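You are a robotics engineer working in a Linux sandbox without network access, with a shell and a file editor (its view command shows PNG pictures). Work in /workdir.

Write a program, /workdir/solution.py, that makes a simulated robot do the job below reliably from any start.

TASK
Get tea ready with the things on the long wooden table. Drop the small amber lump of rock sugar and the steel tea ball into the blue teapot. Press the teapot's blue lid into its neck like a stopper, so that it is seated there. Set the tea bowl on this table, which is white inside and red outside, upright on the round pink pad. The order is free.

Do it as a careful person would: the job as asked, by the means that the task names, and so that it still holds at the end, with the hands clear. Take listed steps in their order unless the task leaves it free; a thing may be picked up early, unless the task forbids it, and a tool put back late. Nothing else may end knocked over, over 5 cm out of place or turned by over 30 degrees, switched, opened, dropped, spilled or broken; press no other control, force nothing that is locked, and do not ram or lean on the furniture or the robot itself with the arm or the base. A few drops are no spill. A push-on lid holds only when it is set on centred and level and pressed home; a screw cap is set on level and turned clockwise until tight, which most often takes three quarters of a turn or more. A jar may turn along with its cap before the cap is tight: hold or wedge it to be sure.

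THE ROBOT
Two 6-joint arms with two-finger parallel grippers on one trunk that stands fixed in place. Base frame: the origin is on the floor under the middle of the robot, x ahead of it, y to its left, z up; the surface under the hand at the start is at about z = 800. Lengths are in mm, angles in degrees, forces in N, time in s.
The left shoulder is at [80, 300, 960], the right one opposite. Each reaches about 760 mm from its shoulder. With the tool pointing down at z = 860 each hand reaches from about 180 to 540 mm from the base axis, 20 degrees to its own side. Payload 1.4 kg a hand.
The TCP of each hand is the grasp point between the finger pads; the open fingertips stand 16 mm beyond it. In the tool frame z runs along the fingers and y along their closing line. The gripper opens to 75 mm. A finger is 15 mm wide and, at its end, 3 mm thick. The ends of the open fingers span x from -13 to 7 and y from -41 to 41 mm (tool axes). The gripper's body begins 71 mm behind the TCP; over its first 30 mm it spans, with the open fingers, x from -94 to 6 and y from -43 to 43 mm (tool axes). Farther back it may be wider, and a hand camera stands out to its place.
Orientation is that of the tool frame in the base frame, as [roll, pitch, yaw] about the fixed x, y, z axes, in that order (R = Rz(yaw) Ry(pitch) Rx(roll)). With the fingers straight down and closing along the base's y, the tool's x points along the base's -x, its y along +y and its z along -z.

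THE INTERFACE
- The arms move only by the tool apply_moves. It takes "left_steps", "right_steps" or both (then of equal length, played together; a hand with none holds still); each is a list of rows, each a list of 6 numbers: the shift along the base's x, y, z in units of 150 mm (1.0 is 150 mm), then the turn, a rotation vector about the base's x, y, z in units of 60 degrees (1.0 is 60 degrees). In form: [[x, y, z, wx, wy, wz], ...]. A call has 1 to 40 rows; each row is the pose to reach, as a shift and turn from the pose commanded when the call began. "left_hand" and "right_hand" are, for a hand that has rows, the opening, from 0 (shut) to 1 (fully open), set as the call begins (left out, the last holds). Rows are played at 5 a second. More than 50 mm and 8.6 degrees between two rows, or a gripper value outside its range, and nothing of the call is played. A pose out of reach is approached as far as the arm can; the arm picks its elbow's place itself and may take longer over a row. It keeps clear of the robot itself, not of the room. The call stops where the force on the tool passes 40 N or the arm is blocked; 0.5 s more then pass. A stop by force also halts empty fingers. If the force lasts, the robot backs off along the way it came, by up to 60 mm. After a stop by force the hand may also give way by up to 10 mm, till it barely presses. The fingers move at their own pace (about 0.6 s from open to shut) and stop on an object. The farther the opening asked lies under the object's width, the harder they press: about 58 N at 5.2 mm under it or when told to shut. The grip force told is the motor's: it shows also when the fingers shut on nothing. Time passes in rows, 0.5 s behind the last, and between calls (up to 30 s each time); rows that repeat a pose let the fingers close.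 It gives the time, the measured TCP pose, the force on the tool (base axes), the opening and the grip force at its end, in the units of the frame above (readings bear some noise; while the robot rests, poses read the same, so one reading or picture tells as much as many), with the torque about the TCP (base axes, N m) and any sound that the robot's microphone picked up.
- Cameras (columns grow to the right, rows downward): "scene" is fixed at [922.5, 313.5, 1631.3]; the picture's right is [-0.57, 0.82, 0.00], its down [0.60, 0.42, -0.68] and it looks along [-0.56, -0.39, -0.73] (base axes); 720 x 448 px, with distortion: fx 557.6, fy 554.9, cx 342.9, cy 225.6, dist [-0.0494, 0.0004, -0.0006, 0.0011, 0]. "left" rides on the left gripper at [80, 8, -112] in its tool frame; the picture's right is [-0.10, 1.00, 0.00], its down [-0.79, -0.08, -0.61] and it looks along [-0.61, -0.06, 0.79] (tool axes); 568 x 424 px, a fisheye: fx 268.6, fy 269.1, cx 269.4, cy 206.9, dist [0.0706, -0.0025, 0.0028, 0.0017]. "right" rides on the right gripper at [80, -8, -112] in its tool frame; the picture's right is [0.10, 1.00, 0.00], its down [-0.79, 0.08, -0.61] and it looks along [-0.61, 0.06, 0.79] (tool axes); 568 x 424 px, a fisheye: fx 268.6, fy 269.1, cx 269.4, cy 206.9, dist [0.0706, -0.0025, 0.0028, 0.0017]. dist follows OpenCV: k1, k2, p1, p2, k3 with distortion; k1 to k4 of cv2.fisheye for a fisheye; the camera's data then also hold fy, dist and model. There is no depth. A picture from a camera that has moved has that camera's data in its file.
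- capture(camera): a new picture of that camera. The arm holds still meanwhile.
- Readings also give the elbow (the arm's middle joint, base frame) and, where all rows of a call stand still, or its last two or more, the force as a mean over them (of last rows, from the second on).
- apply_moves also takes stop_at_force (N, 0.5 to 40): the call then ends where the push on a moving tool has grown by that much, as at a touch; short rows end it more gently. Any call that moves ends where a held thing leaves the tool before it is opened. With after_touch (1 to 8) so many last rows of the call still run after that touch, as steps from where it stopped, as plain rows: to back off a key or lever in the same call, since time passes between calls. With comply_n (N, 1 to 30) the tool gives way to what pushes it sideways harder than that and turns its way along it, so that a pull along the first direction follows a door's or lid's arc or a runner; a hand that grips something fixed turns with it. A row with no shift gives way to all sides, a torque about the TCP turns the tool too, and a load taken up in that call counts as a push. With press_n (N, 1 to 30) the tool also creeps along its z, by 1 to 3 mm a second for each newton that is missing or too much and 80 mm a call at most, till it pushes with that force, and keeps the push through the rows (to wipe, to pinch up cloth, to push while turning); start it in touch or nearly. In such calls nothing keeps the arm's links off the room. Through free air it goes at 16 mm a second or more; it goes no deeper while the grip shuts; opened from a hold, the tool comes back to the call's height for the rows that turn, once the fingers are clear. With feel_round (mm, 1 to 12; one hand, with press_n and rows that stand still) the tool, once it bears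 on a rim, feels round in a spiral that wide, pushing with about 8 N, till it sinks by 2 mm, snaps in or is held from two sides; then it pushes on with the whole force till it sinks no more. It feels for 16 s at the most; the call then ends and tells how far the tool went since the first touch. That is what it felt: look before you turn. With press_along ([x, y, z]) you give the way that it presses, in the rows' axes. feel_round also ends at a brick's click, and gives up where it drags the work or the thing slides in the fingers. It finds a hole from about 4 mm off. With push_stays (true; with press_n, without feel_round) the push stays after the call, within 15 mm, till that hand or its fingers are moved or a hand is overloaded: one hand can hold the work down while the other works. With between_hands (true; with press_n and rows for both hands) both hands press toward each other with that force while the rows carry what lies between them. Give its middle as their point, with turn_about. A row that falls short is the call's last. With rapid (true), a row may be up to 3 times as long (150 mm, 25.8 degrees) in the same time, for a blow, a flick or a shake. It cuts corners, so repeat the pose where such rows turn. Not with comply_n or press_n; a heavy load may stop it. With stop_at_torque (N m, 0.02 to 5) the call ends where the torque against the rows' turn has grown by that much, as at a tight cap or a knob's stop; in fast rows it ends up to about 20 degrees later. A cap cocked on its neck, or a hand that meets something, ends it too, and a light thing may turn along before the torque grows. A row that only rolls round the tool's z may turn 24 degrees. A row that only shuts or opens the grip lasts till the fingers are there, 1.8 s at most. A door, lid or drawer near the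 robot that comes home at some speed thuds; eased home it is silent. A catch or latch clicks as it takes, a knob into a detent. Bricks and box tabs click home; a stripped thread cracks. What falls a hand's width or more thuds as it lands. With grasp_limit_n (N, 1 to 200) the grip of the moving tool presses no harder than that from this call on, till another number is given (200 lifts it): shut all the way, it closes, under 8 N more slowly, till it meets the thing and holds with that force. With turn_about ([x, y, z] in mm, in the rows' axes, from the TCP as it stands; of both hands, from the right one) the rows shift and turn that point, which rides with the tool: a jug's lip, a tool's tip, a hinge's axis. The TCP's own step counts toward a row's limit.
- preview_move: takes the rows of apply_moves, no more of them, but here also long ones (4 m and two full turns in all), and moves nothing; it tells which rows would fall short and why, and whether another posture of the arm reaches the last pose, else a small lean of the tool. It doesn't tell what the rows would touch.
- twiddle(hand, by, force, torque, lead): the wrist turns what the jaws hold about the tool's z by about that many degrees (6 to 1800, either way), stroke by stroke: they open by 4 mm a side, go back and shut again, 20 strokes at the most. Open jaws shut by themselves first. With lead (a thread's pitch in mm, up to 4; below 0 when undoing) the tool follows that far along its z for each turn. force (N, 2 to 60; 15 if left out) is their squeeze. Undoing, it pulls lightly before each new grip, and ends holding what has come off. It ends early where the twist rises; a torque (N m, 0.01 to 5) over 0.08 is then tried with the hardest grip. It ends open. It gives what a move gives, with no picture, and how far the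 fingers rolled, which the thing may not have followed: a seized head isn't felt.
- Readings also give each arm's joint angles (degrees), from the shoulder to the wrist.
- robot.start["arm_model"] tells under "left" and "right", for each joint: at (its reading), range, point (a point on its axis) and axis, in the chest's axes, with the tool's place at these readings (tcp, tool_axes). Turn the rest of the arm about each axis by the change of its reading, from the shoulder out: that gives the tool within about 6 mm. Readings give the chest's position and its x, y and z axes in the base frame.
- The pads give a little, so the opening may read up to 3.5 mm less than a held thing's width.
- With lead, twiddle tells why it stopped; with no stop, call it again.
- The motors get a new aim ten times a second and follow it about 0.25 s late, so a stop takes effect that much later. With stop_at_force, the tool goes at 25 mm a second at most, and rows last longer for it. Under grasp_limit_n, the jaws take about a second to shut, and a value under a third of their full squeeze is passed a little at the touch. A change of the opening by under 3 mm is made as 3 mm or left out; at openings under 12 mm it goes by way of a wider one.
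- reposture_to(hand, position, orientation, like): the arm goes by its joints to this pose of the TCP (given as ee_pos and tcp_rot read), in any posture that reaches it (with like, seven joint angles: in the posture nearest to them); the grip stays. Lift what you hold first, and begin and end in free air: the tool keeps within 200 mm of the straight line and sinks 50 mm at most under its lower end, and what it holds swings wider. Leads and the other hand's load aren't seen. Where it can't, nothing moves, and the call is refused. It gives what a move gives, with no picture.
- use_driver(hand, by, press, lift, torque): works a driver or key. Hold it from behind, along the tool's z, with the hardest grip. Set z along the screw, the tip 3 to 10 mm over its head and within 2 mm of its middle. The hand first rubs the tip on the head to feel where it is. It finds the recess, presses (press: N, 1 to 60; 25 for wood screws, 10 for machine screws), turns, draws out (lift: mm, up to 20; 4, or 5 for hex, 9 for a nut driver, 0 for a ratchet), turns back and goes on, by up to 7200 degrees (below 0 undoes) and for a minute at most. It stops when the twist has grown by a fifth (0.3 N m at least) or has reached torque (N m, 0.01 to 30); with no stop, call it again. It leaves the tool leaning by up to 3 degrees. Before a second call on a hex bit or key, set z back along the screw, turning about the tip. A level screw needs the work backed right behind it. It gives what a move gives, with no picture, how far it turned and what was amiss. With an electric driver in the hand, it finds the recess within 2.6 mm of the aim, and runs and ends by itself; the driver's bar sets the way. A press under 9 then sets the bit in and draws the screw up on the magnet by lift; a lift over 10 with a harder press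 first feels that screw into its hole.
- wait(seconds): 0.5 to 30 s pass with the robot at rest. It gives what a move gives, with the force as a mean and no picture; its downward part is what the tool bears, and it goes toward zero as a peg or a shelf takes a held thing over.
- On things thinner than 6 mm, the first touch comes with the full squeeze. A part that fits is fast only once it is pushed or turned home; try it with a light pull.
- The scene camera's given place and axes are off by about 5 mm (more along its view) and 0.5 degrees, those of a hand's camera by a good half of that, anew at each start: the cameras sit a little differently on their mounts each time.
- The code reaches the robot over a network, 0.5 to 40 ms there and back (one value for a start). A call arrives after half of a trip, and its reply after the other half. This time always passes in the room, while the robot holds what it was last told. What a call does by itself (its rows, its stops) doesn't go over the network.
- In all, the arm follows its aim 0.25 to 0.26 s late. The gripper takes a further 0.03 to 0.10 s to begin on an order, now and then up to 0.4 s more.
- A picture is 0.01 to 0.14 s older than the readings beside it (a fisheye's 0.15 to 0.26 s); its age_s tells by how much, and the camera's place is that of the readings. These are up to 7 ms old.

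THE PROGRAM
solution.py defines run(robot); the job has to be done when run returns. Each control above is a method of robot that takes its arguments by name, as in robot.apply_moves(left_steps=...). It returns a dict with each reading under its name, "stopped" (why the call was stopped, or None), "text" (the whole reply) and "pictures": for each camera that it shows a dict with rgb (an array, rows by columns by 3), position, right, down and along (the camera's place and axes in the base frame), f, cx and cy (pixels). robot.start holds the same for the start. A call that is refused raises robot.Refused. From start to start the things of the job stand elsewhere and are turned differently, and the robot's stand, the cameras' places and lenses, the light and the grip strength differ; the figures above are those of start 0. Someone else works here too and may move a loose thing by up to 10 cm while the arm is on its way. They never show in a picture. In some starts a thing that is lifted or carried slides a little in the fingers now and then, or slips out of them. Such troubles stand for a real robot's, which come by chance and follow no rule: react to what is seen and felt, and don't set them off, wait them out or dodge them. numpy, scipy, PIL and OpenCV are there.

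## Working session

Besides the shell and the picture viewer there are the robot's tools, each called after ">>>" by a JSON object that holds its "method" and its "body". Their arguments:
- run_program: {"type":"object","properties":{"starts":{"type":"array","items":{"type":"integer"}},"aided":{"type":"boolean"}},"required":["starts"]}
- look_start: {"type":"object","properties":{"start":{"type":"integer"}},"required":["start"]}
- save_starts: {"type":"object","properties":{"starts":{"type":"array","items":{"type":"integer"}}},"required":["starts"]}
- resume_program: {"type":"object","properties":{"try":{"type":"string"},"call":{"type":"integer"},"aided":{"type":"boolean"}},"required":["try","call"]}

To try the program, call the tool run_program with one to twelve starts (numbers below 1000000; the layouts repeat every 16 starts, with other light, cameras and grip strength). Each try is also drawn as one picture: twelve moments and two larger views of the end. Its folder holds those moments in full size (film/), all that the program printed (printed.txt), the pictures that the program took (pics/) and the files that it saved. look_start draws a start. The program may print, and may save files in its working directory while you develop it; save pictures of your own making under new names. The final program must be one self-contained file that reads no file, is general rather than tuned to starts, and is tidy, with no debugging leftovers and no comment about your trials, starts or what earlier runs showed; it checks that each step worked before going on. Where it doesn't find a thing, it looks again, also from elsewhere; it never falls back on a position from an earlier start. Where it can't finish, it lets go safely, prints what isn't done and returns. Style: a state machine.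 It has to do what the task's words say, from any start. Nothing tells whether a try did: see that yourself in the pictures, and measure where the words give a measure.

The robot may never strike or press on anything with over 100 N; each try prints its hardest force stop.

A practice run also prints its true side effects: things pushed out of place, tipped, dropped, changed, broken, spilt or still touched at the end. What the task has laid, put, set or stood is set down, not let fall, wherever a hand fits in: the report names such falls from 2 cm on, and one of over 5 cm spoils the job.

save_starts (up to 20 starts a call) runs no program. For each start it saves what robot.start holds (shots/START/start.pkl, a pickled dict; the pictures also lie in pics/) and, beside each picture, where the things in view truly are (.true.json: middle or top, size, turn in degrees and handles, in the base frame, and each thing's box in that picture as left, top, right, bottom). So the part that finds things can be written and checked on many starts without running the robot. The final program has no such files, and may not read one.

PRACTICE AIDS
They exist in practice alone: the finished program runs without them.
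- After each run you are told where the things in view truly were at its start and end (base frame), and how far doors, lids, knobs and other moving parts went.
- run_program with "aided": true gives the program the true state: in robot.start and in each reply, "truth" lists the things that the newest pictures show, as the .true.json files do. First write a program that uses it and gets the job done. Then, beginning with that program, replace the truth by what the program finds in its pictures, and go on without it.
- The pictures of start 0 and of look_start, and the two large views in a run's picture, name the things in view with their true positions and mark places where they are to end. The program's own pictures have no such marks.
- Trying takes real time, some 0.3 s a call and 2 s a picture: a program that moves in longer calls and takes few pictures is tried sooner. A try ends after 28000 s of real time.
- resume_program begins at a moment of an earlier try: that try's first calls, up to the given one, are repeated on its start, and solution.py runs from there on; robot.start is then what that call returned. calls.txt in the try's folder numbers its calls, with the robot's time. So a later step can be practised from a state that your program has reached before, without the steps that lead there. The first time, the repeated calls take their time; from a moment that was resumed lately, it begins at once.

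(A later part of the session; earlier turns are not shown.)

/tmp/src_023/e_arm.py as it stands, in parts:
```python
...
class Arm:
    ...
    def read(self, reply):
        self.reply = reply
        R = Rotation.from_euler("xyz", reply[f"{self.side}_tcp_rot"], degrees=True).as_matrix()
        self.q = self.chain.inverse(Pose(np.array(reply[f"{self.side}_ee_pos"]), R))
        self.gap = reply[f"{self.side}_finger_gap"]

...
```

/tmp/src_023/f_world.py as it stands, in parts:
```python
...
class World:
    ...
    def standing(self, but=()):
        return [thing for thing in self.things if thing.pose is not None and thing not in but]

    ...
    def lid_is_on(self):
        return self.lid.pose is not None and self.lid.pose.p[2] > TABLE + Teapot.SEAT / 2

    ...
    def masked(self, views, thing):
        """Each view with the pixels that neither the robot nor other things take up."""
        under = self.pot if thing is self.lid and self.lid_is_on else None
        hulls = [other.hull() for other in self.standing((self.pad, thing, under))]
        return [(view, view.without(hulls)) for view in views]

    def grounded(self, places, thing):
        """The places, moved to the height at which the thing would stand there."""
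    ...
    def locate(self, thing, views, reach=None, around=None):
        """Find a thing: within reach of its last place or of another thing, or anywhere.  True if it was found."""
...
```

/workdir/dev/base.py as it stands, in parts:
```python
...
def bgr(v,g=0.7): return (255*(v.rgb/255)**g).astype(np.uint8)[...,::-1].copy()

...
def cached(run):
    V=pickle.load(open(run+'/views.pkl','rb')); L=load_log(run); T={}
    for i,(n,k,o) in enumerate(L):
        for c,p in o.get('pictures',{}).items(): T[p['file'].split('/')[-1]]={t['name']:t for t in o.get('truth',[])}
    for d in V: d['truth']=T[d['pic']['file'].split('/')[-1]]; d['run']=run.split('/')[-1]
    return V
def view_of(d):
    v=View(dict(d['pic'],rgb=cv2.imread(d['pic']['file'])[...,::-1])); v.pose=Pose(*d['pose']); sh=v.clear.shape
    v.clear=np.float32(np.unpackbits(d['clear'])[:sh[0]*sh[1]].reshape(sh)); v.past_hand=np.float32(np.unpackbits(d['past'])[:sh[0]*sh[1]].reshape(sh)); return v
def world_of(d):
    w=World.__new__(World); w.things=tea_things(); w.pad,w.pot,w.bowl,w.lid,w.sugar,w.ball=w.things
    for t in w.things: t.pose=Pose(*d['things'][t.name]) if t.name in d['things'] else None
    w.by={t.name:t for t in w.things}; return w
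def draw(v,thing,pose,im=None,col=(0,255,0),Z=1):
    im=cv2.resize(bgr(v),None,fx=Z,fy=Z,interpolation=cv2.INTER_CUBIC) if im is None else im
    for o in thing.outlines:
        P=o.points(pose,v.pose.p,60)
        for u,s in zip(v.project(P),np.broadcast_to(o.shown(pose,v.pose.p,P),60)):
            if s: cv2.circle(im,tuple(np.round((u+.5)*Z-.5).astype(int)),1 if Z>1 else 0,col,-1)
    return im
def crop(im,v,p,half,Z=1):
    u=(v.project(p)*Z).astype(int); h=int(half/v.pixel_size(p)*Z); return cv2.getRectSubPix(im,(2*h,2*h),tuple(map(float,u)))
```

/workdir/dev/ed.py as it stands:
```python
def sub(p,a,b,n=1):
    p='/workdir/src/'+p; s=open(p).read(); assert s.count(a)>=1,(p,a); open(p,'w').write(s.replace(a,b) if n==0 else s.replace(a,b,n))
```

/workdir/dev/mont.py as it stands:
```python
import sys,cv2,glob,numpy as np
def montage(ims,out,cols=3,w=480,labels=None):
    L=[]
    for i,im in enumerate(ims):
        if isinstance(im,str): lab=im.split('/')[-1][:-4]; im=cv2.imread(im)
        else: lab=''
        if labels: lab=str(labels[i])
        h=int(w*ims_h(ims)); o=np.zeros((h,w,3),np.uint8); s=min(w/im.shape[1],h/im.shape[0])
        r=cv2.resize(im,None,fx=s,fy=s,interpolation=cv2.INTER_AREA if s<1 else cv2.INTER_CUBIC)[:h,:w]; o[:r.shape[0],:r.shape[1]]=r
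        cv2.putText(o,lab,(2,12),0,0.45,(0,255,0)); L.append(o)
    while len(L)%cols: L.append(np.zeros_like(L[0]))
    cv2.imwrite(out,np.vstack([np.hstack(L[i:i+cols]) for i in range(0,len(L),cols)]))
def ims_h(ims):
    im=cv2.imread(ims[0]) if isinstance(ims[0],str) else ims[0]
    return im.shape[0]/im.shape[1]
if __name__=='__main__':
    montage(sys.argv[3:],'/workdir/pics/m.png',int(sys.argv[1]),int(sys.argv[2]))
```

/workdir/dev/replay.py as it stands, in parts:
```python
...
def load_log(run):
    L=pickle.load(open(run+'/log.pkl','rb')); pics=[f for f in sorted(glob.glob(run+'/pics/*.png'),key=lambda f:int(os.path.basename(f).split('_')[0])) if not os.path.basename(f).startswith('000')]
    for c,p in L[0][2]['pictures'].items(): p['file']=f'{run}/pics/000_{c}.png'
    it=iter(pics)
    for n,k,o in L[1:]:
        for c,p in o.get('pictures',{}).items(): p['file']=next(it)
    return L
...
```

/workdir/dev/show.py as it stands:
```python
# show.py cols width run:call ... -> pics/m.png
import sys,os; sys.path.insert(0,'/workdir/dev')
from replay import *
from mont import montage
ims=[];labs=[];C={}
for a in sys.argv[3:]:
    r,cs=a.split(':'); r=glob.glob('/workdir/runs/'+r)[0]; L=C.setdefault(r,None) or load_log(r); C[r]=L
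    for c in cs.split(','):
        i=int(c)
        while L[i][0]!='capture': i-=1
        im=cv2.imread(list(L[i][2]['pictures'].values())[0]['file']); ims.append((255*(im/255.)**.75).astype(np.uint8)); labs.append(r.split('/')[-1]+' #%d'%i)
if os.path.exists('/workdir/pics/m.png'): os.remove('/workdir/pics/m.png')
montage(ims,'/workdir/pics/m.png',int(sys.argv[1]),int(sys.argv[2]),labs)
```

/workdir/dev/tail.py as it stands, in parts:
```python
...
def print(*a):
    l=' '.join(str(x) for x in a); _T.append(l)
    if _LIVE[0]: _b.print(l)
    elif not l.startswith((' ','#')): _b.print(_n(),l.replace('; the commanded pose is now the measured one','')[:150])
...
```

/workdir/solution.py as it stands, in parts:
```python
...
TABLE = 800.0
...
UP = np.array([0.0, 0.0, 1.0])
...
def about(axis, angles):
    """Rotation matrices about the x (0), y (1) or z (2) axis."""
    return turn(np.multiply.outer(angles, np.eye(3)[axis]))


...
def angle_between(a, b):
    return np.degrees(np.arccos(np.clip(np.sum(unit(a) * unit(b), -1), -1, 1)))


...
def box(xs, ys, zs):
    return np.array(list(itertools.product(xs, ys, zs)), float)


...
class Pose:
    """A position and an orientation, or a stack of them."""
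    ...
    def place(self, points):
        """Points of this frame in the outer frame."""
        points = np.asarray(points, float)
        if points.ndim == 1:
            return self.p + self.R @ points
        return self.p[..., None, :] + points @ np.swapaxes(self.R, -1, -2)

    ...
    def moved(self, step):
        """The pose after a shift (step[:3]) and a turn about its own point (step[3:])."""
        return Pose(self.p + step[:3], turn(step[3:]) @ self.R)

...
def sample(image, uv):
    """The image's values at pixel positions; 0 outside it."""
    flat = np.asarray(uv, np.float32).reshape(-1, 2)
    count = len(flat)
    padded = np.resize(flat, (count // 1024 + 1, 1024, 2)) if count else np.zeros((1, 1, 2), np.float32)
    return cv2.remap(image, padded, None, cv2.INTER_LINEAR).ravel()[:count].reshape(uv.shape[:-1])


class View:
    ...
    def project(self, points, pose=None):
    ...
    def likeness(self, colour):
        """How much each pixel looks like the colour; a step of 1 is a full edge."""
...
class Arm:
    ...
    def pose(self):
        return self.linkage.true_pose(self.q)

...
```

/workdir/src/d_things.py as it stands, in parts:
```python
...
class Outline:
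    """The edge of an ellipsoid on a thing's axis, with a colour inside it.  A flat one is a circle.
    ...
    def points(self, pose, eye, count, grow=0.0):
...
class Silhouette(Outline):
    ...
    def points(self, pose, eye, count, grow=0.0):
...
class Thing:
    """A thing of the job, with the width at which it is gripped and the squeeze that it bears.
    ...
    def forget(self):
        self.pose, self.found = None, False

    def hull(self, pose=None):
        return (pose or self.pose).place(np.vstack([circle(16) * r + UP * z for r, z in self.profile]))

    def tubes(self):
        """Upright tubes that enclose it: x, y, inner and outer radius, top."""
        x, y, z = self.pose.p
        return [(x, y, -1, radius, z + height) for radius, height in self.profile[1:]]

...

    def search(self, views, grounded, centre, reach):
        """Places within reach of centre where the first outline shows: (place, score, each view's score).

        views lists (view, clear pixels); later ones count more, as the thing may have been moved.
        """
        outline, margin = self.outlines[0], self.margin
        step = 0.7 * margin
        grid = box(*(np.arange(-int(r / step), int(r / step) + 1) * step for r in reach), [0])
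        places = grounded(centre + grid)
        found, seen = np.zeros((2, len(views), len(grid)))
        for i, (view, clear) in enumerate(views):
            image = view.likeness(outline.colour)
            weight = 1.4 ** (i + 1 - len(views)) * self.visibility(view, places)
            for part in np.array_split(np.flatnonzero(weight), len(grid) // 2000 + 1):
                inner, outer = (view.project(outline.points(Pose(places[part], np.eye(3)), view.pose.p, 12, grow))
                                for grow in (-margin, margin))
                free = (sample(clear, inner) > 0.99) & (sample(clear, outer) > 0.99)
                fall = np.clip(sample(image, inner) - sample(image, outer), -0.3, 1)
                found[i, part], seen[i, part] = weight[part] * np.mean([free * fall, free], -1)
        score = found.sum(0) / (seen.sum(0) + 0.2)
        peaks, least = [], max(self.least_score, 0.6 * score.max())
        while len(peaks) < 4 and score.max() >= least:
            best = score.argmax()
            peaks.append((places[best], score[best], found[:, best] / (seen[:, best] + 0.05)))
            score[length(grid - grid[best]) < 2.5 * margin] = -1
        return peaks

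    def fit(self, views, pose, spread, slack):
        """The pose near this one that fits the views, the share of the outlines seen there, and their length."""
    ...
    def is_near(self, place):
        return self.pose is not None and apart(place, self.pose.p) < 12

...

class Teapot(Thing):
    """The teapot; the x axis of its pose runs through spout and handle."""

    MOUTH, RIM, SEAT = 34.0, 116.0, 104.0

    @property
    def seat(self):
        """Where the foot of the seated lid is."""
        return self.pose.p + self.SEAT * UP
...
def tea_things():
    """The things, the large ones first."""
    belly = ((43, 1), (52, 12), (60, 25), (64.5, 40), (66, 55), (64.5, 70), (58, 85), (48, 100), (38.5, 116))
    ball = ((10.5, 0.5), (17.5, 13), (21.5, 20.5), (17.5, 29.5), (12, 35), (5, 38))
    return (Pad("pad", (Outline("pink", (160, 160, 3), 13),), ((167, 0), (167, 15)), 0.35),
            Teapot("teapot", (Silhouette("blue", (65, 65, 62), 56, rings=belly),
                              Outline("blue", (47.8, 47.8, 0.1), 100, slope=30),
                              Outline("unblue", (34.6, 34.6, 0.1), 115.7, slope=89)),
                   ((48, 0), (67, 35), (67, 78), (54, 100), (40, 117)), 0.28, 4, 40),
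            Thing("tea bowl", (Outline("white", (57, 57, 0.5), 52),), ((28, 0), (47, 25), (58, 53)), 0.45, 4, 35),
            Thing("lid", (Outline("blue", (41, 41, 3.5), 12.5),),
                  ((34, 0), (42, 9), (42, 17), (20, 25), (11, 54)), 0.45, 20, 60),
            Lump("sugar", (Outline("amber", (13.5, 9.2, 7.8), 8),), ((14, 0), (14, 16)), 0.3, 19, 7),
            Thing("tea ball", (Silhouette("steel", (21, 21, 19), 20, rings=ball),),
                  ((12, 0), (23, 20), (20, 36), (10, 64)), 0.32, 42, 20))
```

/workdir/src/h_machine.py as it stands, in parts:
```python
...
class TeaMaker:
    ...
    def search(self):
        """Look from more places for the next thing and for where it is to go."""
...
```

```bash
cd /workdir && sed -n '/INJECT lid/,$p' runs/031_start5/trace.txt | cut -c1-200 | head -70; sed -n '/INJECT lid/,$p' runs/031_start1/trace.txt | cut -c1-200 | head -40
```

```text
#88 INJECT lid at [435.3 -27.2 992.2]
Setback: injected loss
#90 STATE recover lid
   #91 grip right 30 -> 30.0 0.1 [ 431.2  -30.2 1037.5] lean 22
#92 STATE choose lid
   #94 covered False
   #94 locate lid 1 True [357.1 -65.8 800.1]  (0.68 0.69 0.5)
#94 STATE fetch lid
   #96 look 415 [-0.2 -4.4 -2.5 -0.2 -0.  -0. ]
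   #96 locate lid 1 False   (K 0.00 0.5 @357,-65)
   #97 locate lid 2 True [356.  -66.4 800.2] [-1.1 -0.6  0.1] (K 0.35 1.0) (0.46 0.70 0.5)
   #98 settled [ 2.8  1.9  1.2  0.1 -0.2 -0. ]
   #99 locate lid 1 False   (K 0.00 0.5 @355,-66)
   #100 locate lid 2 True [356.  -66.7 800.2] [-0.  -0.3 -0. ] (K 0.32 0.9) (0.50 0.63 0.5)
   #104 locate lid 1 False   (K 0.00 0.3 @356,-66)
   #105 locate lid 2 True [355.8 -66.6 800. ] [-0.2  0.1 -0.2] (K 0.31 0.7)
   #106 grip right 0 -> 0.0 41.1 [353.3 -67.  845.8] lean 28
Setback: the lid is not in the hand
#106 STATE recover lid
   #107 grip right 30 -> 30.0 0.1 [353.3 -67.1 845.8] lean 28
#108 STATE choose lid
   #110 covered False
   #110 locate lid 1 True [355.2 -66.5 800.1]  (0.70 0.72 0.5)
#110 STATE fetch lid
   #112 locate lid 1 False   (K 0.00 0.5 @355,-66)
   #113 locate lid 2 True [355.2 -67.  800.2] [-0.1 -0.5  0. ] (K 0.33 1.1) (0.47 0.67 0.5)
   #115 locate lid 1 False   (K 0.00 0.5 @355,-66) (0.45 0.81 0.3 @472,-10)
   #116 locate lid 2 True [354.9 -67.2 800.2] [-0.2 -0.2 -0. ] (K 0.33 1.0) (0.50 0.60 0.5)
   #118 locate lid 1 False   (K 0.00 0.3 @354,-67)
   #119 locate lid 2 True [354.9 -67.2 800. ] [-0.   0.1 -0.2] (K 0.39 0.7)
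   #120 grip right 0 -> 0.0 39.1 [350.6 -69.5 844.9] lean 28
Setback: the lid is not in the hand
#120 STATE recover lid
   #121 grip right 30 -> 30.0 0.2 [350.4 -69.5 844.4] lean 28
#122 STATE choose lid
#124 STATE fetch tea bowl
   #126 locate tea bowl 1 True [260.3 -73.6 801.1] [-2.  -3.   0.6] (K 0.87 0.9) (0.78 0.85 0.9)
   #128 locate tea bowl 1 True [260.2 -74.5 801.4] [-0.1 -0.9  0.3] (K 0.92 0.8) (0.76 0.92 0.8)
   #133 locate tea bowl 1 True [259.8 -74.4 801.1] [-0.4  0.1 -0.3] (K 0.81 0.7) (0.77 0.86 0.7)
   #134 grip right 0 -> 5.7 32.8 [ 294.6 -115.2  846.9] lean 35
#135 STATE carry tea bowl
   #136 load None [ 0.1 -2.   1.4 -0.9  1.2  1. ] at [261.4 -76.5 833.9] tilt 1.7 fits 0.93 0.55 0.34 0.32 0.20
#136 STATE set_down tea bowl
#137 INJECT tea bowl at [512.5 -46.3 928.5]
Setback: injected loss
#139 STATE recover tea bowl
   #140 grip right 14 -> 14.1 0.0 [513.6 -93.2 979.9] lean 29
#141 STATE choose tea bowl
   #143 locate tea bowl 1 True [535.5  46.5 799.9]  (0.75 0.67 0.8)
#143 STATE fetch tea bowl
   #145 locate tea bowl 1 False   (K 0.24 0.6 @534,45) (0.68 0.32 0.6 @505,41)
   #146 locate tea bowl 2 True [534.7  46.2 799.6] [-0.8 -0.3 -0.3] (K 0.49 1.4) (0.68 0.46 1.4)
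   #147 settled [ 0.2 -0.2 -3.2 -0.1  0.   0.1]
   #148 locate tea bowl 1 True [484.9 -69.2 799.8] [ -49.7 -115.4    0.2] (K 0.26 0.6 @534,44) (0.63 0.38 0.4 @500,43) (0.50 0.39 0.5)
   #149 locate tea bowl 2 True [534.8  45.6 800. ] [ 0.2 -0.5  0.4] (K 0.44 1.3) (0.66 0.42 1.3) (0.56 0.28 1.2 @519,42)
   #155 locate tea bowl 1 True [490.2 -67.8 799.6] [ -44.6 -113.5   -0.4] (K 0.21 0.2 @532,47) (0.56 0.35 0.4)
   #156 locate tea bowl 2 True [534.9  46.1 799.5] [ 0.   0.4 -0.5] (K 0.66 0.9) (0.71 0.82 0.6) (0.49 0.35 0.4 @490,-67)
   #161 grip right 0 -> 5.9 31.5 [503.7   0.4 843.8] lean 22
#162 STATE carry tea bowl
   #163 load None [ 10.9  -4.9 -12.    3.9  17.8  -2.9] at [517.4  40.1 833.3] tilt 16.9 fits 0.24 0.40 0.13 0.95 0.19
#163 STATE set_down tea bowl
   #165 look 206 [-2.5  1.6  0.5  0.1  0.4  0.4]
   #165 locate pad 1 True [681.8 -70.6 800.4] [ 1.7 -4.4  1.1] (K 0.73 0.4) (0.66 0.52 0.4 @674,-68) (0.48 0.68 0.4)
   #165 load None [-0.2 -0.7 -0.5 -0.2 -0.   0. ] at [665.  -68.2 848.9] tilt 0.5 fits 0.95 0.54 0.49 0.16 0.11
   #170 load None [-0.9  1.6  1.9  1.7 -3.2  5.2] at [677.3 -70.4 814. ] tilt 1.4 fits 0.87 0.92 0.92 0.08 0.12
   #171 grip right 32 -> 31.9 0.1 [633.9 -95.7 846.4] lean 32
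   #173 locate tea bowl 1 True [668.1 -71.6 816.5] [-9.1 -1.2  2.4] (K 0.94 0.9) (0.80 0.91 0.9)
#173 STATE choose tea bowl
   #175 covered False
   #175 locate lid 1 True [353.7 -67.4 800.2]  (0.65 0.62 0.6) (0.45 0.43 0.4 @363,81)
#208 INJECT lid at [ 470.7 -179.9  969.5]
Setback: injected loss
#210 STATE recover lid
   #211 grip right 30 -> 30.0 0.1 [ 470.1 -180.8 1017.6] lean 14
#212 STATE choose lid
   #214 covered False
   #214 locate lid 1 True [ 439.9 -173.5  800. ]  (0.63 0.59 0.4)
#214 STATE fetch lid
#214 STATE make_room lid
   #216 locate teapot 1 True [ 470.1 -132.5  800.6] [-0.2  1.1  0.2] (K 0.70 1.9)
   #216 locate pad 1 True [ 743.  -113.7  800.7] [13.2  6.8 -0.8] (K 0.27 0.8 @728,-117) (0.74 0.46 0.8)
   #216 locate lid 1 False   (K 0.00 0.4 @439,-173) (0.54 0.60 0.2 @357,-302)
Setback: something has moved
#216 STATE recover lid
#217 STATE choose lid
   #219 covered False
   #219 locate lid 1 True [ 440.3 -173.5  800. ] [ 0.4 -0.  -0. ] (K 0.57 0.4) (0.63 0.52 0.4)
#219 STATE fetch lid
#219 STATE make_room lid
   #221 locate teapot 1 True [ 469.9 -132.4  800.5] [-0.2  0.  -0.1] (K 0.65 1.9)
   #221 locate lid 1 False   (K 0.00 0.4 @440,-173)
   #223 locate teapot 1 True [ 469.8 -132.9  800.8] [-0.1 -0.5  0.3] (K 0.58 1.8)
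   #225 locate teapot 1 True [ 470.  -132.9  800.7] [ 0.2 -0.  -0.1] (K 0.55 1.6) (0.53 0.55 1.6)
   #226 grip right 0 -> 8.0 39.9 [ 511.4 -142.   909.2] lean 22
   #229 grip right 32 -> 32.5 0.4 [535.4 -98.8 911.8] lean 23
   #231 locate teapot 1 True [484.6 -99.7 801.4] [-5.2 -1.4  0.6] (K 0.66 2.2)
#231 STATE choose lid
   #233 locate lid 1 True [ 318.5 -271.5  799.8] [-121.8  -98.    -0.2] (K 0.05 0.7 @439,-173) (0.60 0.53 0.3 @479,-138) (0.46 0.42 1.0 @350,-289) (0.45 0.47 1.0)
#233 STATE fetch lid
   #235 locate lid 1 False   (K 0.00 1.0 @317,-271)
   #236 locate lid 2 False   (K 0.23 2.0 @319,-271)
Setback: the lid is not where it was
#236 STATE recover lid
#237 STATE choose lid
   #239 covered False
   #239 locate lid 1 True [ 317.9 -271.1  799.7]  (0.50 0.50 0.3 @471,-135) (0.45 0.43 1.0)
#239 STATE fetch lid
   #241 locate lid 1 False   (K 0.02 1.0 @317,-271)
   #242 locate lid 2 False   (K 0.19 2.0 @318,-270)
Setback: the lid is not where it was
```

```bash
cd /workdir && python3 dev/show.py 3 568 031_start5:94,96,99,104 031_start1:214,235
```

```text
(no output)
```

View /workdir/pics/m.png

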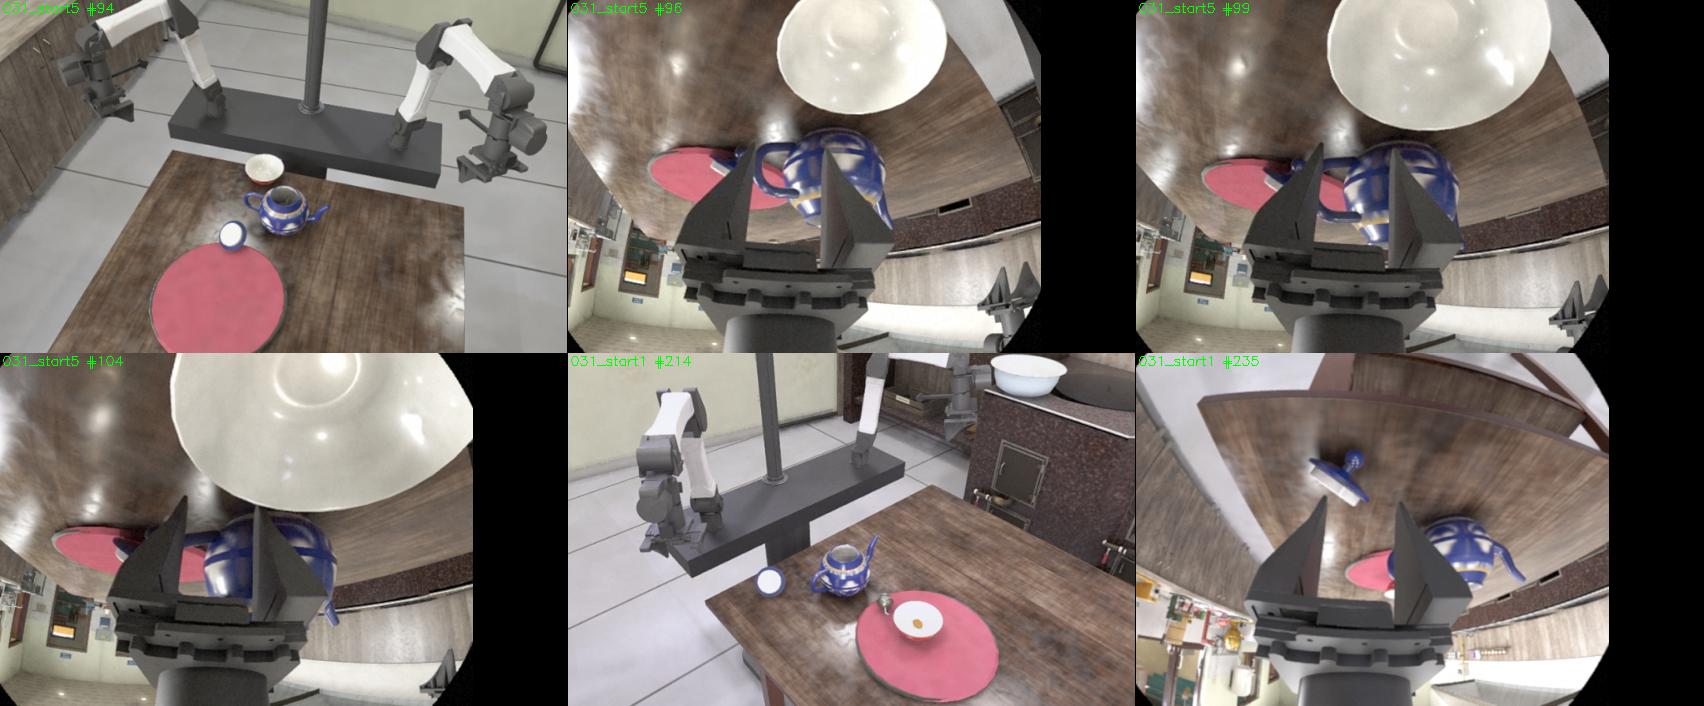

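```bash
cd /workdir
cat > /tmp/tl.py <<'E'
exec(open('/workdir/dev/base.py').read())
for r,c in (('031_start5',94),('031_start1',214),('031_start1',235)):
    L=load_log('/workdir/runs/'+r)
    print([t for t in L[c][2]['truth'] if 'lid' in t['name']])
print([t for t in L[0][2]['truth'] if 'lid' in t['name']])
E
python3 /tmp/tl.py; cat dev/cache.py; python3 - <<'E'
import cv2,sys
sys.path.insert(0,'/workdir/dev')
from replay import *
L=load_log('/workdir/runs/031_start1')
ims=[]
for i in range(232,len(L)):
    if L[i][0]=='capture' and L[i][1]['camera']!='scene': print(i,L[i][1]['camera'],end='; ')
E
```

```text
[{'name': 'teapot lid', 'centre': [517.0, -84.0, 825.0], 'size': [82.0, 82.0, 54.0], 'yaw': 54.0, 'tilt': 149, 'foot_top_z': [779.0, 870.0]}]
[{'name': 'teapot lid', 'centre': [346.0, -286.0, 822.0], 'size': [82.0, 82.0, 54.0], 'yaw': 49.0, 'tilt': 133, 'foot_top_z': [770.0, 874.0]}]
[{'name': 'teapot lid', 'centre': [346.0, -286.0, 822.0], 'size': [82.0, 82.0, 54.0], 'yaw': 49.0, 'tilt': 133, 'foot_top_z': [770.0, 874.0]}]
[{'name': 'teapot lid', 'centre': [489.0, -327.0, 827.0], 'size': [82.0, 82.0, 54.0], 'yaw': 50.0, 'tilt': 0, 'foot_top_z': [800.0, 854.0]}]
# replays runs with their own code and caches every view (pose, masks, state) in views.pkl
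import sys,os; sys.path.insert(0,'/workdir/dev')
from replay import *
def build(run):
    V=[]
    def patch(G):
        W=G['World']
        def rec(self,v,arm):
            R=G['_R'][0]; M=G['_R'][-1]
            V.append(dict(v=v,call=len(R.log)-1,side=arm.side if arm else 'scene',things={t.name:(t.pose.p,t.pose.R) for t in self.things if t.pose is not None},
                 tool=(arm.pose.p,arm.pose.R) if arm else None,load=arm.load.name if arm and arm.load else None,held=(arm.held.p,arm.held.R) if arm and arm.load else None,
                 todo=M.todo[0].name if M.todo else None,pose=(v.pose.p,v.pose.R),gap=arm.gap if arm else 0))
        f0=G['View'].__init__
        def init(self,pic): f0(self,pic); self.pic={k:x for k,x in pic.items() if k!='rgb'}
        G['View'].__init__=init
        f=W.register
        def g(self,v,arm,*a): r=f(self,v,arm,*a); rec(self,v,arm); return r
        W.register=g
        f2=W.overview
        def h(self): r=f2(self); rec(self,r,None); return r
        W.overview=h
    G,M=replay(run,own=True,quiet=True,patch=patch)
    for i,d in enumerate(V):
        v=d.pop('v'); d['pic']=v.pic; d['clear']=np.packbits(v.clear>0); d['past']=np.packbits(getattr(v,'past_hand',v.clear)>0)
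        if i<7: d['pose']=(v.pose.p,v.pose.R)
    pickle.dump(V,open(run+'/views.pkl','wb')); print(run,len(V),flush=True)
if __name__=='__main__':
    for run in sys.argv[1:]:
        if not os.path.exists(run+'/views.pkl'): build(os.path.abspath(run))
235 right; 241 right; 247 left; 249 left; 251 left; 253 left; 255 left; 257 left; 259 left; 262 right; 264 right; 266 right; 270 left; 272 left; 274 left; 276 left; 278 left; 280 left; 282 left; 285 right; 287 right; 291 left; 293 left; 295 left; 297 left; 299 left; 301 left; 303 left; 306 right; 308 right; 312 left; 314 left; 316 left; 318 left; 320 left; 322 left; 324 left; 327 right; 329 right; 333 left; 335 left; 337 left; 339 left; 341 left; 343 left; 345 left; 348 right; 350 right; 354 left; 356 left; 358 left; 360 left; 362 left; 364 left; 366 left; 369 right; 371 right; 373 right; 377 left; 379 left; 381 left; 383 left; 385 left; 387 left; 389 left; 
```

```bash
cd /workdir && sed -i 's/todo=M.todo\[0\].name if M.todo else None/todo=M.thing.name if M.thing else None/' dev/cache.py && ls runs/*/views.pkl | tr '\n' ' ' && time python3 dev/cache.py runs/031_start1 runs/031_start5 2>&1 | tail -5
```

```text
runs/011_start0/views.pkl runs/011_start10/views.pkl runs/011_start11/views.pkl runs/011_start12/views.pkl runs/011_start13/views.pkl runs/011_start3/views.pkl runs/011_start4/views.pkl runs/011_start5/views.pkl runs/011_start6/views.pkl runs/011_start7/views.pkl runs/011_start8/views.pkl runs/011_start9/views.pkl runs/012_start14/views.pkl runs/012_start15/views.pkl runs/012_start17/views.pkl runs/012_start18/views.pkl runs/012_start20/views.pkl runs/012_start22/views.pkl runs/012_start23/views.pkl runs/012_start26/views.pkl runs/012_start28/views.pkl runs/012_start31/views.pkl runs/012_start41/views.pkl runs/012_start43/views.pkl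 runs/015_start3/views.pkl runs/016_start1/views.pkl runs/016_start3/views.pkl runs/017_start0/views.pkl runs/017_start2/views.pkl runs/017_start4/views.pkl runs/017_start5/views.pkl runs/017_start6/views.pkl runs/017_start7/views.pkl /workdir/runs/031_start1 173
/workdir/runs/031_start5 85
real	2m45.924s
user	3m19.909s
sys	0m1.714s
```

```bash
cd /workdir && cp -r src /tmp/src_ctx5 && mkdir -p old && cp -r src old/src_ctx5 && cp solution.py old/solution_ctx5_final.py && cat dev/ed.py && cat > /tmp/e1.py <<'E'
exec(open('/workdir/dev/ed.py').read())
sub('d_things.py','''    def search(self, views, grounded, centre, reach):
        """Places within reach of centre where the first outline shows: (place, score, each view's score).

        views lists (view, clear pixels); later ones count more, as the thing may have been moved.
        """
        outline, margin = self.outlines[0], self.margin
        step = 0.7 * margin
''','''    def probes(self, poses, eye):
        """Rings of points that show its colour, and last one that does not."""
        return [self.outlines[0].points(poses, eye, 12, grow) for grow in (-self.margin, self.margin)]

    def search(self, views, grounded, centre, reach):
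        """Places within reach of centre where its colour shows: (place, score, each view's score).

        views lists (view, clear pixels); later ones count more, as the thing may have been moved.
        """
        step = 0.7 * self.margin
''')
sub('d_things.py','''            image = view.likeness(outline.colour)
''','''            image = view.likeness(self.outlines[0].colour)
''')
sub('d_things.py','''                inner, outer = (view.project(outline.points(Pose(places[part], np.eye(3)), view.pose.p, 12, grow))
                                for grow in (-margin, margin))
                free = (sample(clear, inner) > 0.99) & (sample(clear, outer) > 0.99)
                fall = np.clip(sample(image, inner) - sample(image, outer), -0.3, 1)
''','''                uv = view.project(np.array(self.probes(Pose(places[part], np.eye(3)), view.pose.p)))
                free = sample(clear, uv).min(0) > 0.99
                fall = np.clip(sample(image, uv[:-1]).max(0) - sample(image, uv[-1]), -0.3, 1)
''')
sub('d_things.py','< 2.5 * margin] = -1','< 2.5 * self.margin] = -1')
sub('d_things.py','''class Teapot(Thing):''','''class Lid(Thing):
    """The lid.  Once it has fallen, it may also lie toppled on its knob and its rim."""

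    BLOB = Outline("blue", (40, 40, 40), 26)
    TOPPLED = Pose(np.array([-8.0, 0.0, 40.0]), about(1, 133))
    has_fallen = False

    @property
    def is_toppled(self):
        return self.pose.R[2, 2] < 0

    def tubes(self):
        x, y, z = self.pose.place([0, 0, 20])
        return [(x, y, -1, 44, z + 36)] if self.is_toppled else super().tubes()

    def probes(self, poses, eye):
        if not self.has_fallen:
            return super().probes(poses, eye)
        return [self.BLOB.points(poses, eye, 12, grow) for grow in (-32, -22, -12, -3, 12)]

    def refine(self, views, place, spread):
        if self.is_near(place) and self.is_toppled:
            return self.fit(views, self.pose, [spread, spread, 2, 3, 3, 6], spread + 4)
        if self.is_near(place) or not self.has_fallen:
            return super().refine(views, place, spread)
        fits = [self.fit(views, Pose(place, about(2, azimuth)) @ self.TOPPLED, [8, 8, 3, 6, 6, 15], 14)
                for azimuth in range(0, 360, 30)]
        return max([super().refine(views, place, 10)] + fits, key=lambda fit: fit[1])


class Teapot(Thing):''')
sub('d_things.py','''            Thing("lid", (Outline("blue", (41, 41, 3.5), 12.5),),
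                  ((34''','''            Lid("lid", (Outline("blue", (41, 41, 3.5), 12.5),),
                ((34''')
sub('d_things.py','''    def tubes(self):
        wings =''','''    def wings(self):
        """Convex bodies round spout and handle."""
        return [self.pose.place(box((60 * way, 118 * way), (-12, 12), (25, self.RIM))) for way in (-1, 1)]

    def tubes(self):
        wings =''')
sub('f_world.py','''        return self.lid.pose is not None and self.lid.pose.p[2] > TABLE + Teapot.SEAT / 2''','''        return self.lid.pose is not None and self.lid.pose.p[2] > TABLE + 0.75 * Teapot.SEAT''')
sub('f_world.py','''        hulls = [other.hull() for other in self.standing((self.pad, thing, under))]
''','''        hulls = [other.hull() for other in self.standing((self.pad, thing, under))]
        if thing is self.lid and self.pot.pose is not None:
            hulls += self.pot.wings()
''')
E
python3 /tmp/e1.py; cat > dev/t_top.py <<'E'
# toppled-lid finder on cached views: t_top.py run first_call last_call
exec(open('/workdir/dev/base.py').read())
def az(p): return np.degrees(np.arctan2(p.R[1,2],p.R[0,2]))
ims=[];labs=[]
for a in sys.argv[1:]:
  r,c0,c1=a.split(':'); run=glob.glob('/workdir/runs/'+r)[0]
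  for d in cached(run):
    if not int(c0)<=d['call']<=int(c1): continue
    w=world_of(d); v=view_of(d); w.lid.forget(); w.lid.has_fallen=True; t0=time.time()
    fits=[]; f=w.lid.refine
    w.lid.refine=lambda *a:(fits.append(f(*a)),fits[-1])[1]
    ok=w.locate(w.lid,[v]); T=d['truth'].get('teapot lid')
    print(d['call'],d['side'],ok,*([w.lid.pose.place([0,0,27]).round(0),'tilt %.0f az %.0f'%(angle_between(w.lid.pose.R[:,2],UP),az(w.lid.pose))] if ok else []),'| truth',T and (T['centre'],T['tilt']),' '.join('(%.2f %.1f @%d,%d t%.0f)'%(s,e,*p.p[:2],angle_between(p.R[:,2],UP)) for p,s,e in fits),'%.1fs'%(time.time()-t0),flush=True)
    if ok: ims.append(crop(draw(v,w.lid,w.lid.pose,Z=3),v,w.lid.pose.p,90,3)); labs.append(str(d['call']))
    elif T: ims.append(crop(bgr(v),v,np.array(T['centre']),90)); labs.append(str(d['call'])+' MISS')
montage(ims[:40],'/workdir/pics/m.png',8,200,labs[:40])
E
python3 dev/t_top.py 031_start1:212:290 031_start5:92:230
```

```text
def sub(p,a,b,n=1):
    p='/workdir/src/'+p; s=open(p).read(); assert s.count(a)>=1,(p,a); open(p,'w').write(s.replace(a,b) if n==0 else s.replace(a,b,n))
214 scene True [ 349. -293.  827.] tilt 129 az 167 | truth ([346.0, -286.0, 822.0], 133) (0.95 1.0 @360,-298 t134) (0.98 1.0 @369,-297 t129) (0.92 1.0 @359,-292 t132) (0.88 1.0 @365,-294 t131) 0.8s
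216 right False | truth ([346.0, -286.0, 822.0], 133) (0.89 0.1 @372,-291 t131) 0.3s
219 scene True [ 349. -292.  827.] tilt 128 az 166 | truth ([346.0, -286.0, 822.0], 133) (0.95 1.0 @360,-299 t134) (0.98 1.0 @369,-297 t128) (0.93 1.0 @356,-296 t135) (0.72 1.0 @365,-294 t131) 0.8s
221 right False | truth ([346.0, -286.0, 822.0], 133) (0.07 0.2 @354,-279 t131) 0.3s
223 right False | truth ([346.0, -286.0, 822.0], 133)  0.1s
225 right False | truth ([346.0, -286.0, 822.0], 133)  0.1s
231 right False | truth ([346.0, -286.0, 822.0], 133) (0.60 0.2 @470,21 t127) (0.64 0.2 @467,38 t127) 0.5s
233 scene True [ 347. -285.  821.] tilt 134 az 134 | truth ([346.0, -286.0, 822.0], 133) (0.98 1.0 @360,-299 t134) (0.98 1.0 @365,-301 t132) (0.58 1.0 @356,-282 t137) (0.68 1.0 @365,-293 t131) 0.8s
235 right True [ 350. -278.  821.] tilt 132 az 134 | truth ([346.0, -286.0, 822.0], 133) (0.32 1.0 @349,-300 t128) (0.48 1.0 @357,-297 t128) (0.52 1.0 @363,-292 t132) 0.6s
236 scene True [ 347. -285.  821.] tilt 134 az 134 | truth ([346.0, -286.0, 822.0], 133) (0.98 1.0 @360,-299 t134) (0.97 1.0 @364,-301 t132) (0.95 1.0 @359,-298 t134) (0.92 1.0 @355,-295 t135) 0.8s
239 scene True [ 347. -285.  821.] tilt 134 az 133 | truth ([346.0, -286.0, 822.0], 133) (0.95 1.0 @360,-299 t134) (0.95 1.0 @369,-297 t129) (0.85 1.0 @359,-297 t134) (0.67 1.0 @354,-285 t140) 0.8s
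241 right True [ 344. -282.  822.] tilt 131 az 136 | truth ([346.0, -286.0, 822.0], 133) (0.37 1.0 @349,-299 t131) (0.57 1.0 @358,-296 t131) (0.37 1.0 @364,-290 t131) 0.6s
242 scene True [ 344. -290.  822.] tilt 131 az 166 | truth ([346.0, -286.0, 822.0], 133) (0.98 1.0 @363,-294 t131) (0.95 1.0 @365,-301 t132) (0.95 1.0 @356,-296 t135) (0.87 1.0 @365,-294 t131) 0.8s
245 scene True [ 351. -287.  826.] tilt 132 az 134 | truth ([346.0, -286.0, 822.0], 133) (0.92 1.0 @359,-299 t134) (0.95 1.0 @364,-301 t132) (0.88 1.0 @356,-296 t135) (0.90 1.0 @365,-295 t130) 0.8s
247 left True [ 347. -291.  820.] tilt 135 az 135 | truth ([346.0, -286.0, 822.0], 133) (0.65 1.0 @361,-304 t135) (0.37 1.0 @327,-258 t119) (0.65 1.0 @361,-308 t132) (0.63 1.0 @360,-291 t130) 0.8s
249 left False | truth ([346.0, -286.0, 822.0], 133)  0.1s
251 left False | truth ([346.0, -286.0, 822.0], 133)  0.1s
253 left False | truth ([346.0, -286.0, 822.0], 133)  0.1s
255 left False | truth ([346.0, -286.0, 822.0], 133)  0.1s
257 left True [ 346. -287.  821.] tilt 140 az 141 | truth ([346.0, -286.0, 822.0], 133) (0.73 1.0 @359,-298 t140) (0.27 1.0 @334,-266 t122) (0.45 1.0 @355,-304 t132) 0.6s
259 left True [ 342. -241.  823.] tilt 129 az 86 | truth ([346.0, -286.0, 822.0], 133) (0.56 0.5 @340,-261 t129) (0.52 0.5 @350,-298 t0) 0.4s
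262 right True [ 351. -289.  819.] tilt 143 az 136 | truth ([346.0, -286.0, 822.0], 133) (0.30 1.0 @338,-276 t115) (0.40 0.7 @332,-315 t114) (0.72 1.0 @362,-300 t143) 0.6s
264 right False | truth ([346.0, -286.0, 822.0], 133) (0.30 0.5 @503,98 t127) 0.3s
266 right True [ 351. -279.  816.] tilt 142 az 163 | truth ([346.0, -286.0, 822.0], 133) (0.71 0.3 @366,-283 t142) 0.3s
268 scene True [ 351. -288.  826.] tilt 133 az 134 | truth ([346.0, -286.0, 822.0], 133) (0.97 1.0 @360,-298 t134) (1.00 1.0 @364,-301 t133) (0.70 1.0 @358,-290 t135) (0.80 1.0 @365,-294 t131) 0.7s
270 left True [ 346. -287.  822.] tilt 134 az 133 | truth ([346.0, -286.0, 822.0], 133) (0.68 1.0 @359,-301 t134) (0.28 1.0 @319,-248 t129) (0.65 1.0 @361,-309 t134) 0.5s
272 left False | truth ([346.0, -286.0, 822.0], 133)  0.1s
274 left False | truth ([346.0, -286.0, 822.0], 133)  0.1s
276 left False | truth ([346.0, -286.0, 822.0], 133)  0.1s
278 left False | truth ([346.0, -286.0, 822.0], 133)  0.1s
280 left True [ 345. -284.  823.] tilt 132 az 134 | truth ([346.0, -286.0, 822.0], 133) (0.75 1.0 @358,-298 t132) (0.30 1.0 @353,-266 t133) (0.47 1.0 @352,-307 t133) 0.5s
282 left True [ 342. -242.  823.] tilt 130 az 89 | truth ([346.0, -286.0, 822.0], 133) (0.69 0.4 @341,-262 t130) (0.68 0.4 @354,-288 t132) 0.3s
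285 right True [ 351. -288.  818.] tilt 142 az 133 | truth ([346.0, -286.0, 822.0], 133) (0.30 1.0 @338,-275 t114) (0.62 1.0 @362,-300 t142) (0.23 1.0 @380,-275 t117) 0.5s
287 right False | truth ([346.0, -286.0, 822.0], 133) (0.26 0.4 @519,84 t130) 0.2s
289 scene True [ 351. -288.  826.] tilt 132 az 134 | truth ([346.0, -286.0, 822.0], 133) (0.92 1.0 @360,-298 t134) (0.98 1.0 @365,-302 t132) (0.70 1.0 @358,-290 t136) (0.73 1.0 @365,-294 t132) 0.7s
94 scene True [506. -88. 818.] tilt 148 az 154 | truth ([517.0, -84.0, 825.0], 149) (0.98 1.0 @518,-94 t148) (0.97 1.0 @532,-76 t123) (0.97 1.0 @530,-90 t147) (0.37 1.0 @498,-44 t114) 0.7s
96 right False | truth ([517.0, -84.0, 825.0], 149)  0.1s
97 scene True [516. -84. 834.] tilt 147 az 153 | truth ([517.0, -84.0, 825.0], 149) (0.95 1.0 @517,-94 t148) (0.98 1.0 @528,-90 t147) (0.35 1.0 @494,-61 t130) (0.45 1.0 @487,-96 t0) 0.8s
99 right False | truth ([517.0, -84.0, 825.0], 149)  0.1s
100 scene True [ 505. -100.  825.] tilt 125 az -130 | truth ([517.0, -84.0, 825.0], 149) (0.95 1.0 @519,-83 t125) (0.93 1.0 @531,-77 t123) (0.38 1.0 @493,-52 t117) (0.48 1.0 @512,-96 t140) 0.8s
104 right False | truth ([517.0, -84.0, 825.0], 149)  0.1s
105 scene True [515. -84. 834.] tilt 148 az 151 | truth ([517.0, -84.0, 825.0], 149) (0.95 1.0 @516,-95 t148) (1.00 1.0 @527,-91 t148) (0.38 1.0 @494,-51 t118) (0.45 1.0 @488,-98 t0) 0.8s
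110 scene True [ 505. -101.  824.] tilt 125 az -128 | truth ([517.0, -84.0, 825.0], 149) (0.98 1.0 @518,-83 t125) (0.98 1.0 @528,-91 t147) (0.40 0.9 @453,-79 t134) (0.97 1.0 @531,-78 t122) 0.8s
112 right True [508. -84. 821.] tilt 137 az -169 | truth ([517.0, -84.0, 825.0], 149) (0.59 0.5 @488,-81 t125) (0.76 0.4 @525,-80 t137) 0.4s
113 scene True [517. -96. 841.] tilt 123 az -128 | truth ([517.0, -84.0, 825.0], 149) (0.93 1.0 @519,-83 t125) (0.95 1.0 @530,-78 t123) (0.35 1.0 @470,-58 t128) (0.40 0.8 @451,-95 t134) 0.8s
115 right False | truth ([517.0, -84.0, 825.0], 149)  0.1s
116 scene True [503. -90. 818.] tilt 148 az 155 | truth ([517.0, -84.0, 825.0], 149) (0.95 1.0 @516,-96 t148) (0.95 1.0 @527,-91 t147) (0.93 1.0 @513,-96 t149) (0.33 1.0 @493,-53 t118) 0.8s
118 right False | truth ([517.0, -84.0, 825.0], 149)  0.1s
119 scene True [515. -85. 835.] tilt 147 az 153 | truth ([517.0, -84.0, 825.0], 149) (0.97 1.0 @516,-96 t148) (0.98 1.0 @527,-91 t147) (0.42 1.0 @487,-97 t0) (0.37 1.0 @494,-51 t119) 0.8s
124 scene True [517. -96. 842.] tilt 122 az -128 | truth ([517.0, -84.0, 825.0], 149) (0.95 1.0 @516,-96 t147) (0.93 1.0 @528,-92 t146) (0.42 1.0 @487,-97 t0) (0.97 1.0 @531,-78 t122) 0.8s
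126 right True [510. -85. 816.] tilt 148 az 167 | truth ([517.0, -84.0, 825.0], 149) (0.76 0.6 @524,-88 t148) (0.49 0.6 @488,-89 t131) 0.4s
128 right True [ 477. -104.  823.] tilt 132 az -131 | truth ([517.0, -84.0, 825.0], 149) (0.43 0.4 @489,-88 t132) 0.2s
133 right False | truth ([517.0, -84.0, 825.0], 149)  0.1s
136 right True [512. -83. 820.] tilt 148 az 157 | truth ([517.0, -84.0, 825.0], 149) (0.41 0.7 @488,-87 t137) (0.66 0.6 @525,-88 t148) 0.4s
143 scene True [483. -95. 821.] tilt 134 az 25 | truth ([487.0, -95.0, 822.0], 133) (0.45 1.0 @494,-95 t130) (0.73 1.0 @465,-103 t134) 0.4s
145 right True [ 469. -106.  826.] tilt 127 az -99 | truth ([487.0, -95.0, 822.0], 133) (0.70 0.7 @477,-87 t129) (0.77 0.7 @473,-85 t127) (0.82 0.7 @472,-84 t127) (0.43 0.7 @531,-120 t135) 0.7s
146 scene True [482. -98. 820.] tilt 137 az 24 | truth ([487.0, -95.0, 822.0], 133) (0.43 1.0 @493,-95 t130) (0.78 0.8 @464,-105 t137) (0.75 0.4 @444,-88 t138) 0.5s
148 right True [ 472. -108.  822.] tilt 117 az -102 | truth ([487.0, -95.0, 822.0], 133) (0.70 0.6 @477,-84 t117) (0.48 0.5 @536,-136 t134) (0.64 0.6 @472,-81 t115) (0.59 0.6 @461,-106 t134) 0.7s
149 scene True [494. -69. 824.] tilt 129 az 84 | truth ([487.0, -95.0, 822.0], 133) (0.39 0.4 @491,-90 t129) 0.3s
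155 right True [480. -96. 821.] tilt 128 az 24 | truth ([487.0, -95.0, 822.0], 133) (0.22 0.6 @527,-139 t132) (0.64 0.4 @537,-110 t134) (0.63 0.5 @460,-105 t128) (0.48 0.5 @456,-100 t128) 0.7s
156 scene False | truth ([487.0, -95.0, 822.0], 133)  0.1s
163 right True [ 481. -102.  818.] tilt 134 az 19 | truth ([487.0, -95.0, 822.0], 133) (0.58 0.6 @462,-108 t134) (0.23 1.0 @497,-105 t125) (0.57 0.6 @458,-104 t138) (0.31 0.6 @492,-47 t127) 0.9s
165 right False | truth ([487.0, -95.0, 822.0], 133)  0.1s
170 right False | truth ([487.0, -95.0, 822.0], 133)  0.1s
173 right True [486. -96. 822.] tilt 136 az -163 | truth ([487.0, -95.0, 822.0], 133) (0.27 0.4 @486,-129 t130) (0.38 0.5 @503,-90 t136) 0.5s
175 scene True [483. -97. 822.] tilt 133 az 24 | truth ([487.0, -95.0, 822.0], 133) (0.43 1.0 @493,-96 t130) (0.75 1.0 @465,-105 t133) 0.5s
177 right True [474. -98. 824.] tilt 134 az 26 | truth ([487.0, -95.0, 822.0], 133) (1.00 0.5 @456,-106 t134) (0.94 0.6 @460,-108 t131) (0.97 0.6 @454,-108 t133) 0.6s
178 scene True [483. -98. 821.] tilt 134 az 24 | truth ([487.0, -95.0, 822.0], 133) (0.47 1.0 @492,-94 t130) (0.70 1.0 @464,-105 t134) 0.5s
181 scene True [483. -98. 822.] tilt 133 az 24 | truth ([487.0, -95.0, 822.0], 133) (0.47 1.0 @493,-96 t130) (0.75 1.0 @465,-105 t133) 0.5s
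183 right True [471. -98. 826.] tilt 134 az 28 | truth ([487.0, -95.0, 822.0], 133) (0.94 0.6 @458,-107 t132) (0.97 0.5 @453,-107 t134) (0.94 0.6 @461,-106 t131) (0.91 0.6 @462,-108 t128) 0.8s
184 scene True [483. -98. 822.] tilt 133 az 24 | truth ([487.0, -95.0, 822.0], 133) (0.43 1.0 @492,-94 t130) (0.75 1.0 @465,-105 t133) 0.5s
187 scene True [482. -95. 822.] tilt 133 az 25 | truth ([487.0, -95.0, 822.0], 133) (0.40 1.0 @492,-96 t130) (0.70 1.0 @464,-103 t133) 0.5s
189 right True [471. -98. 826.] tilt 135 az 27 | truth ([487.0, -95.0, 822.0], 133) (0.97 0.5 @456,-108 t132) (0.97 0.5 @460,-104 t133) (1.00 0.5 @453,-106 t135) (0.69 0.6 @474,-110 t133) 0.7s
190 scene True [483. -97. 821.] tilt 134 az 25 | truth ([487.0, -95.0, 822.0], 133) (0.45 1.0 @492,-95 t130) (0.70 1.0 @464,-105 t134) 0.5s
193 scene True [483. -99. 821.] tilt 133 az 24 | truth ([487.0, -95.0, 822.0], 133) (0.45 1.0 @492,-96 t129) (0.75 1.0 @465,-106 t133) 0.5s
195 right True [478. -98. 822.] tilt 132 az 25 | truth ([487.0, -95.0, 822.0], 133) (0.94 0.5 @456,-105 t135) (0.97 0.6 @459,-106 t132) (0.91 0.5 @454,-107 t134) (0.97 0.6 @462,-107 t131) 0.8s
196 scene True [483. -98. 822.] tilt 134 az 24 | truth ([487.0, -95.0, 822.0], 133) (0.48 1.0 @492,-94 t130) (0.77 1.0 @465,-105 t134) 0.5s
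199 scene True [483. -98. 822.] tilt 133 az 23 | truth ([487.0, -95.0, 822.0], 133) (0.47 1.0 @492,-95 t130) (0.78 1.0 @465,-106 t133) 0.5s
201 right True [478. -98. 822.] tilt 131 az 28 | truth ([487.0, -95.0, 822.0], 133) (0.90 0.5 @455,-105 t135) (0.94 0.6 @459,-107 t131) (0.94 0.5 @454,-107 t134) (0.76 0.6 @468,-109 t130) 0.7s
202 scene True [483. -98. 821.] tilt 133 az 24 | truth ([487.0, -95.0, 822.0], 133) (0.45 1.0 @492,-95 t130) (0.77 1.0 @464,-105 t133) 0.5s
205 scene True [483. -97. 822.] tilt 133 az 25 | truth ([487.0, -95.0, 822.0], 133) (0.43 1.0 @492,-94 t129) (0.75 1.0 @464,-105 t133) 0.5s
207 right True [477. -98. 822.] tilt 133 az 19 | truth ([487.0, -95.0, 822.0], 133) (1.00 0.5 @458,-104 t133) (0.91 0.5 @453,-105 t136) (0.97 0.6 @462,-105 t131) 0.6s
208 scene True [482. -97. 821.] tilt 134 az 24 | truth ([487.0, -95.0, 822.0], 133) (0.45 1.0 @492,-94 t131) (0.82 1.0 @464,-104 t134) 0.5s
211 scene True [483. -98. 821.] tilt 133 az 24 | truth ([487.0, -95.0, 822.0], 133) (0.43 1.0 @492,-95 t130) (0.68 1.0 @464,-105 t133) 0.5s
213 right True [481. -98. 821.] tilt 129 az 29 | truth ([487.0, -95.0, 822.0], 133) (0.97 0.6 @458,-106 t133) (0.94 0.6 @454,-107 t134) (0.97 0.6 @462,-108 t129) (0.67 0.5 @414,-89 t136) 0.8s
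214 scene True [482. -96. 821.] tilt 134 az 25 | truth ([487.0, -95.0, 822.0], 133) (0.45 1.0 @492,-94 t130) (0.78 1.0 @463,-104 t134) 0.6s
217 scene True [483. -97. 822.] tilt 133 az 24 | truth ([487.0, -95.0, 822.0], 133) (0.45 1.0 @493,-96 t129) (0.73 1.0 @464,-105 t133) 0.5s
```

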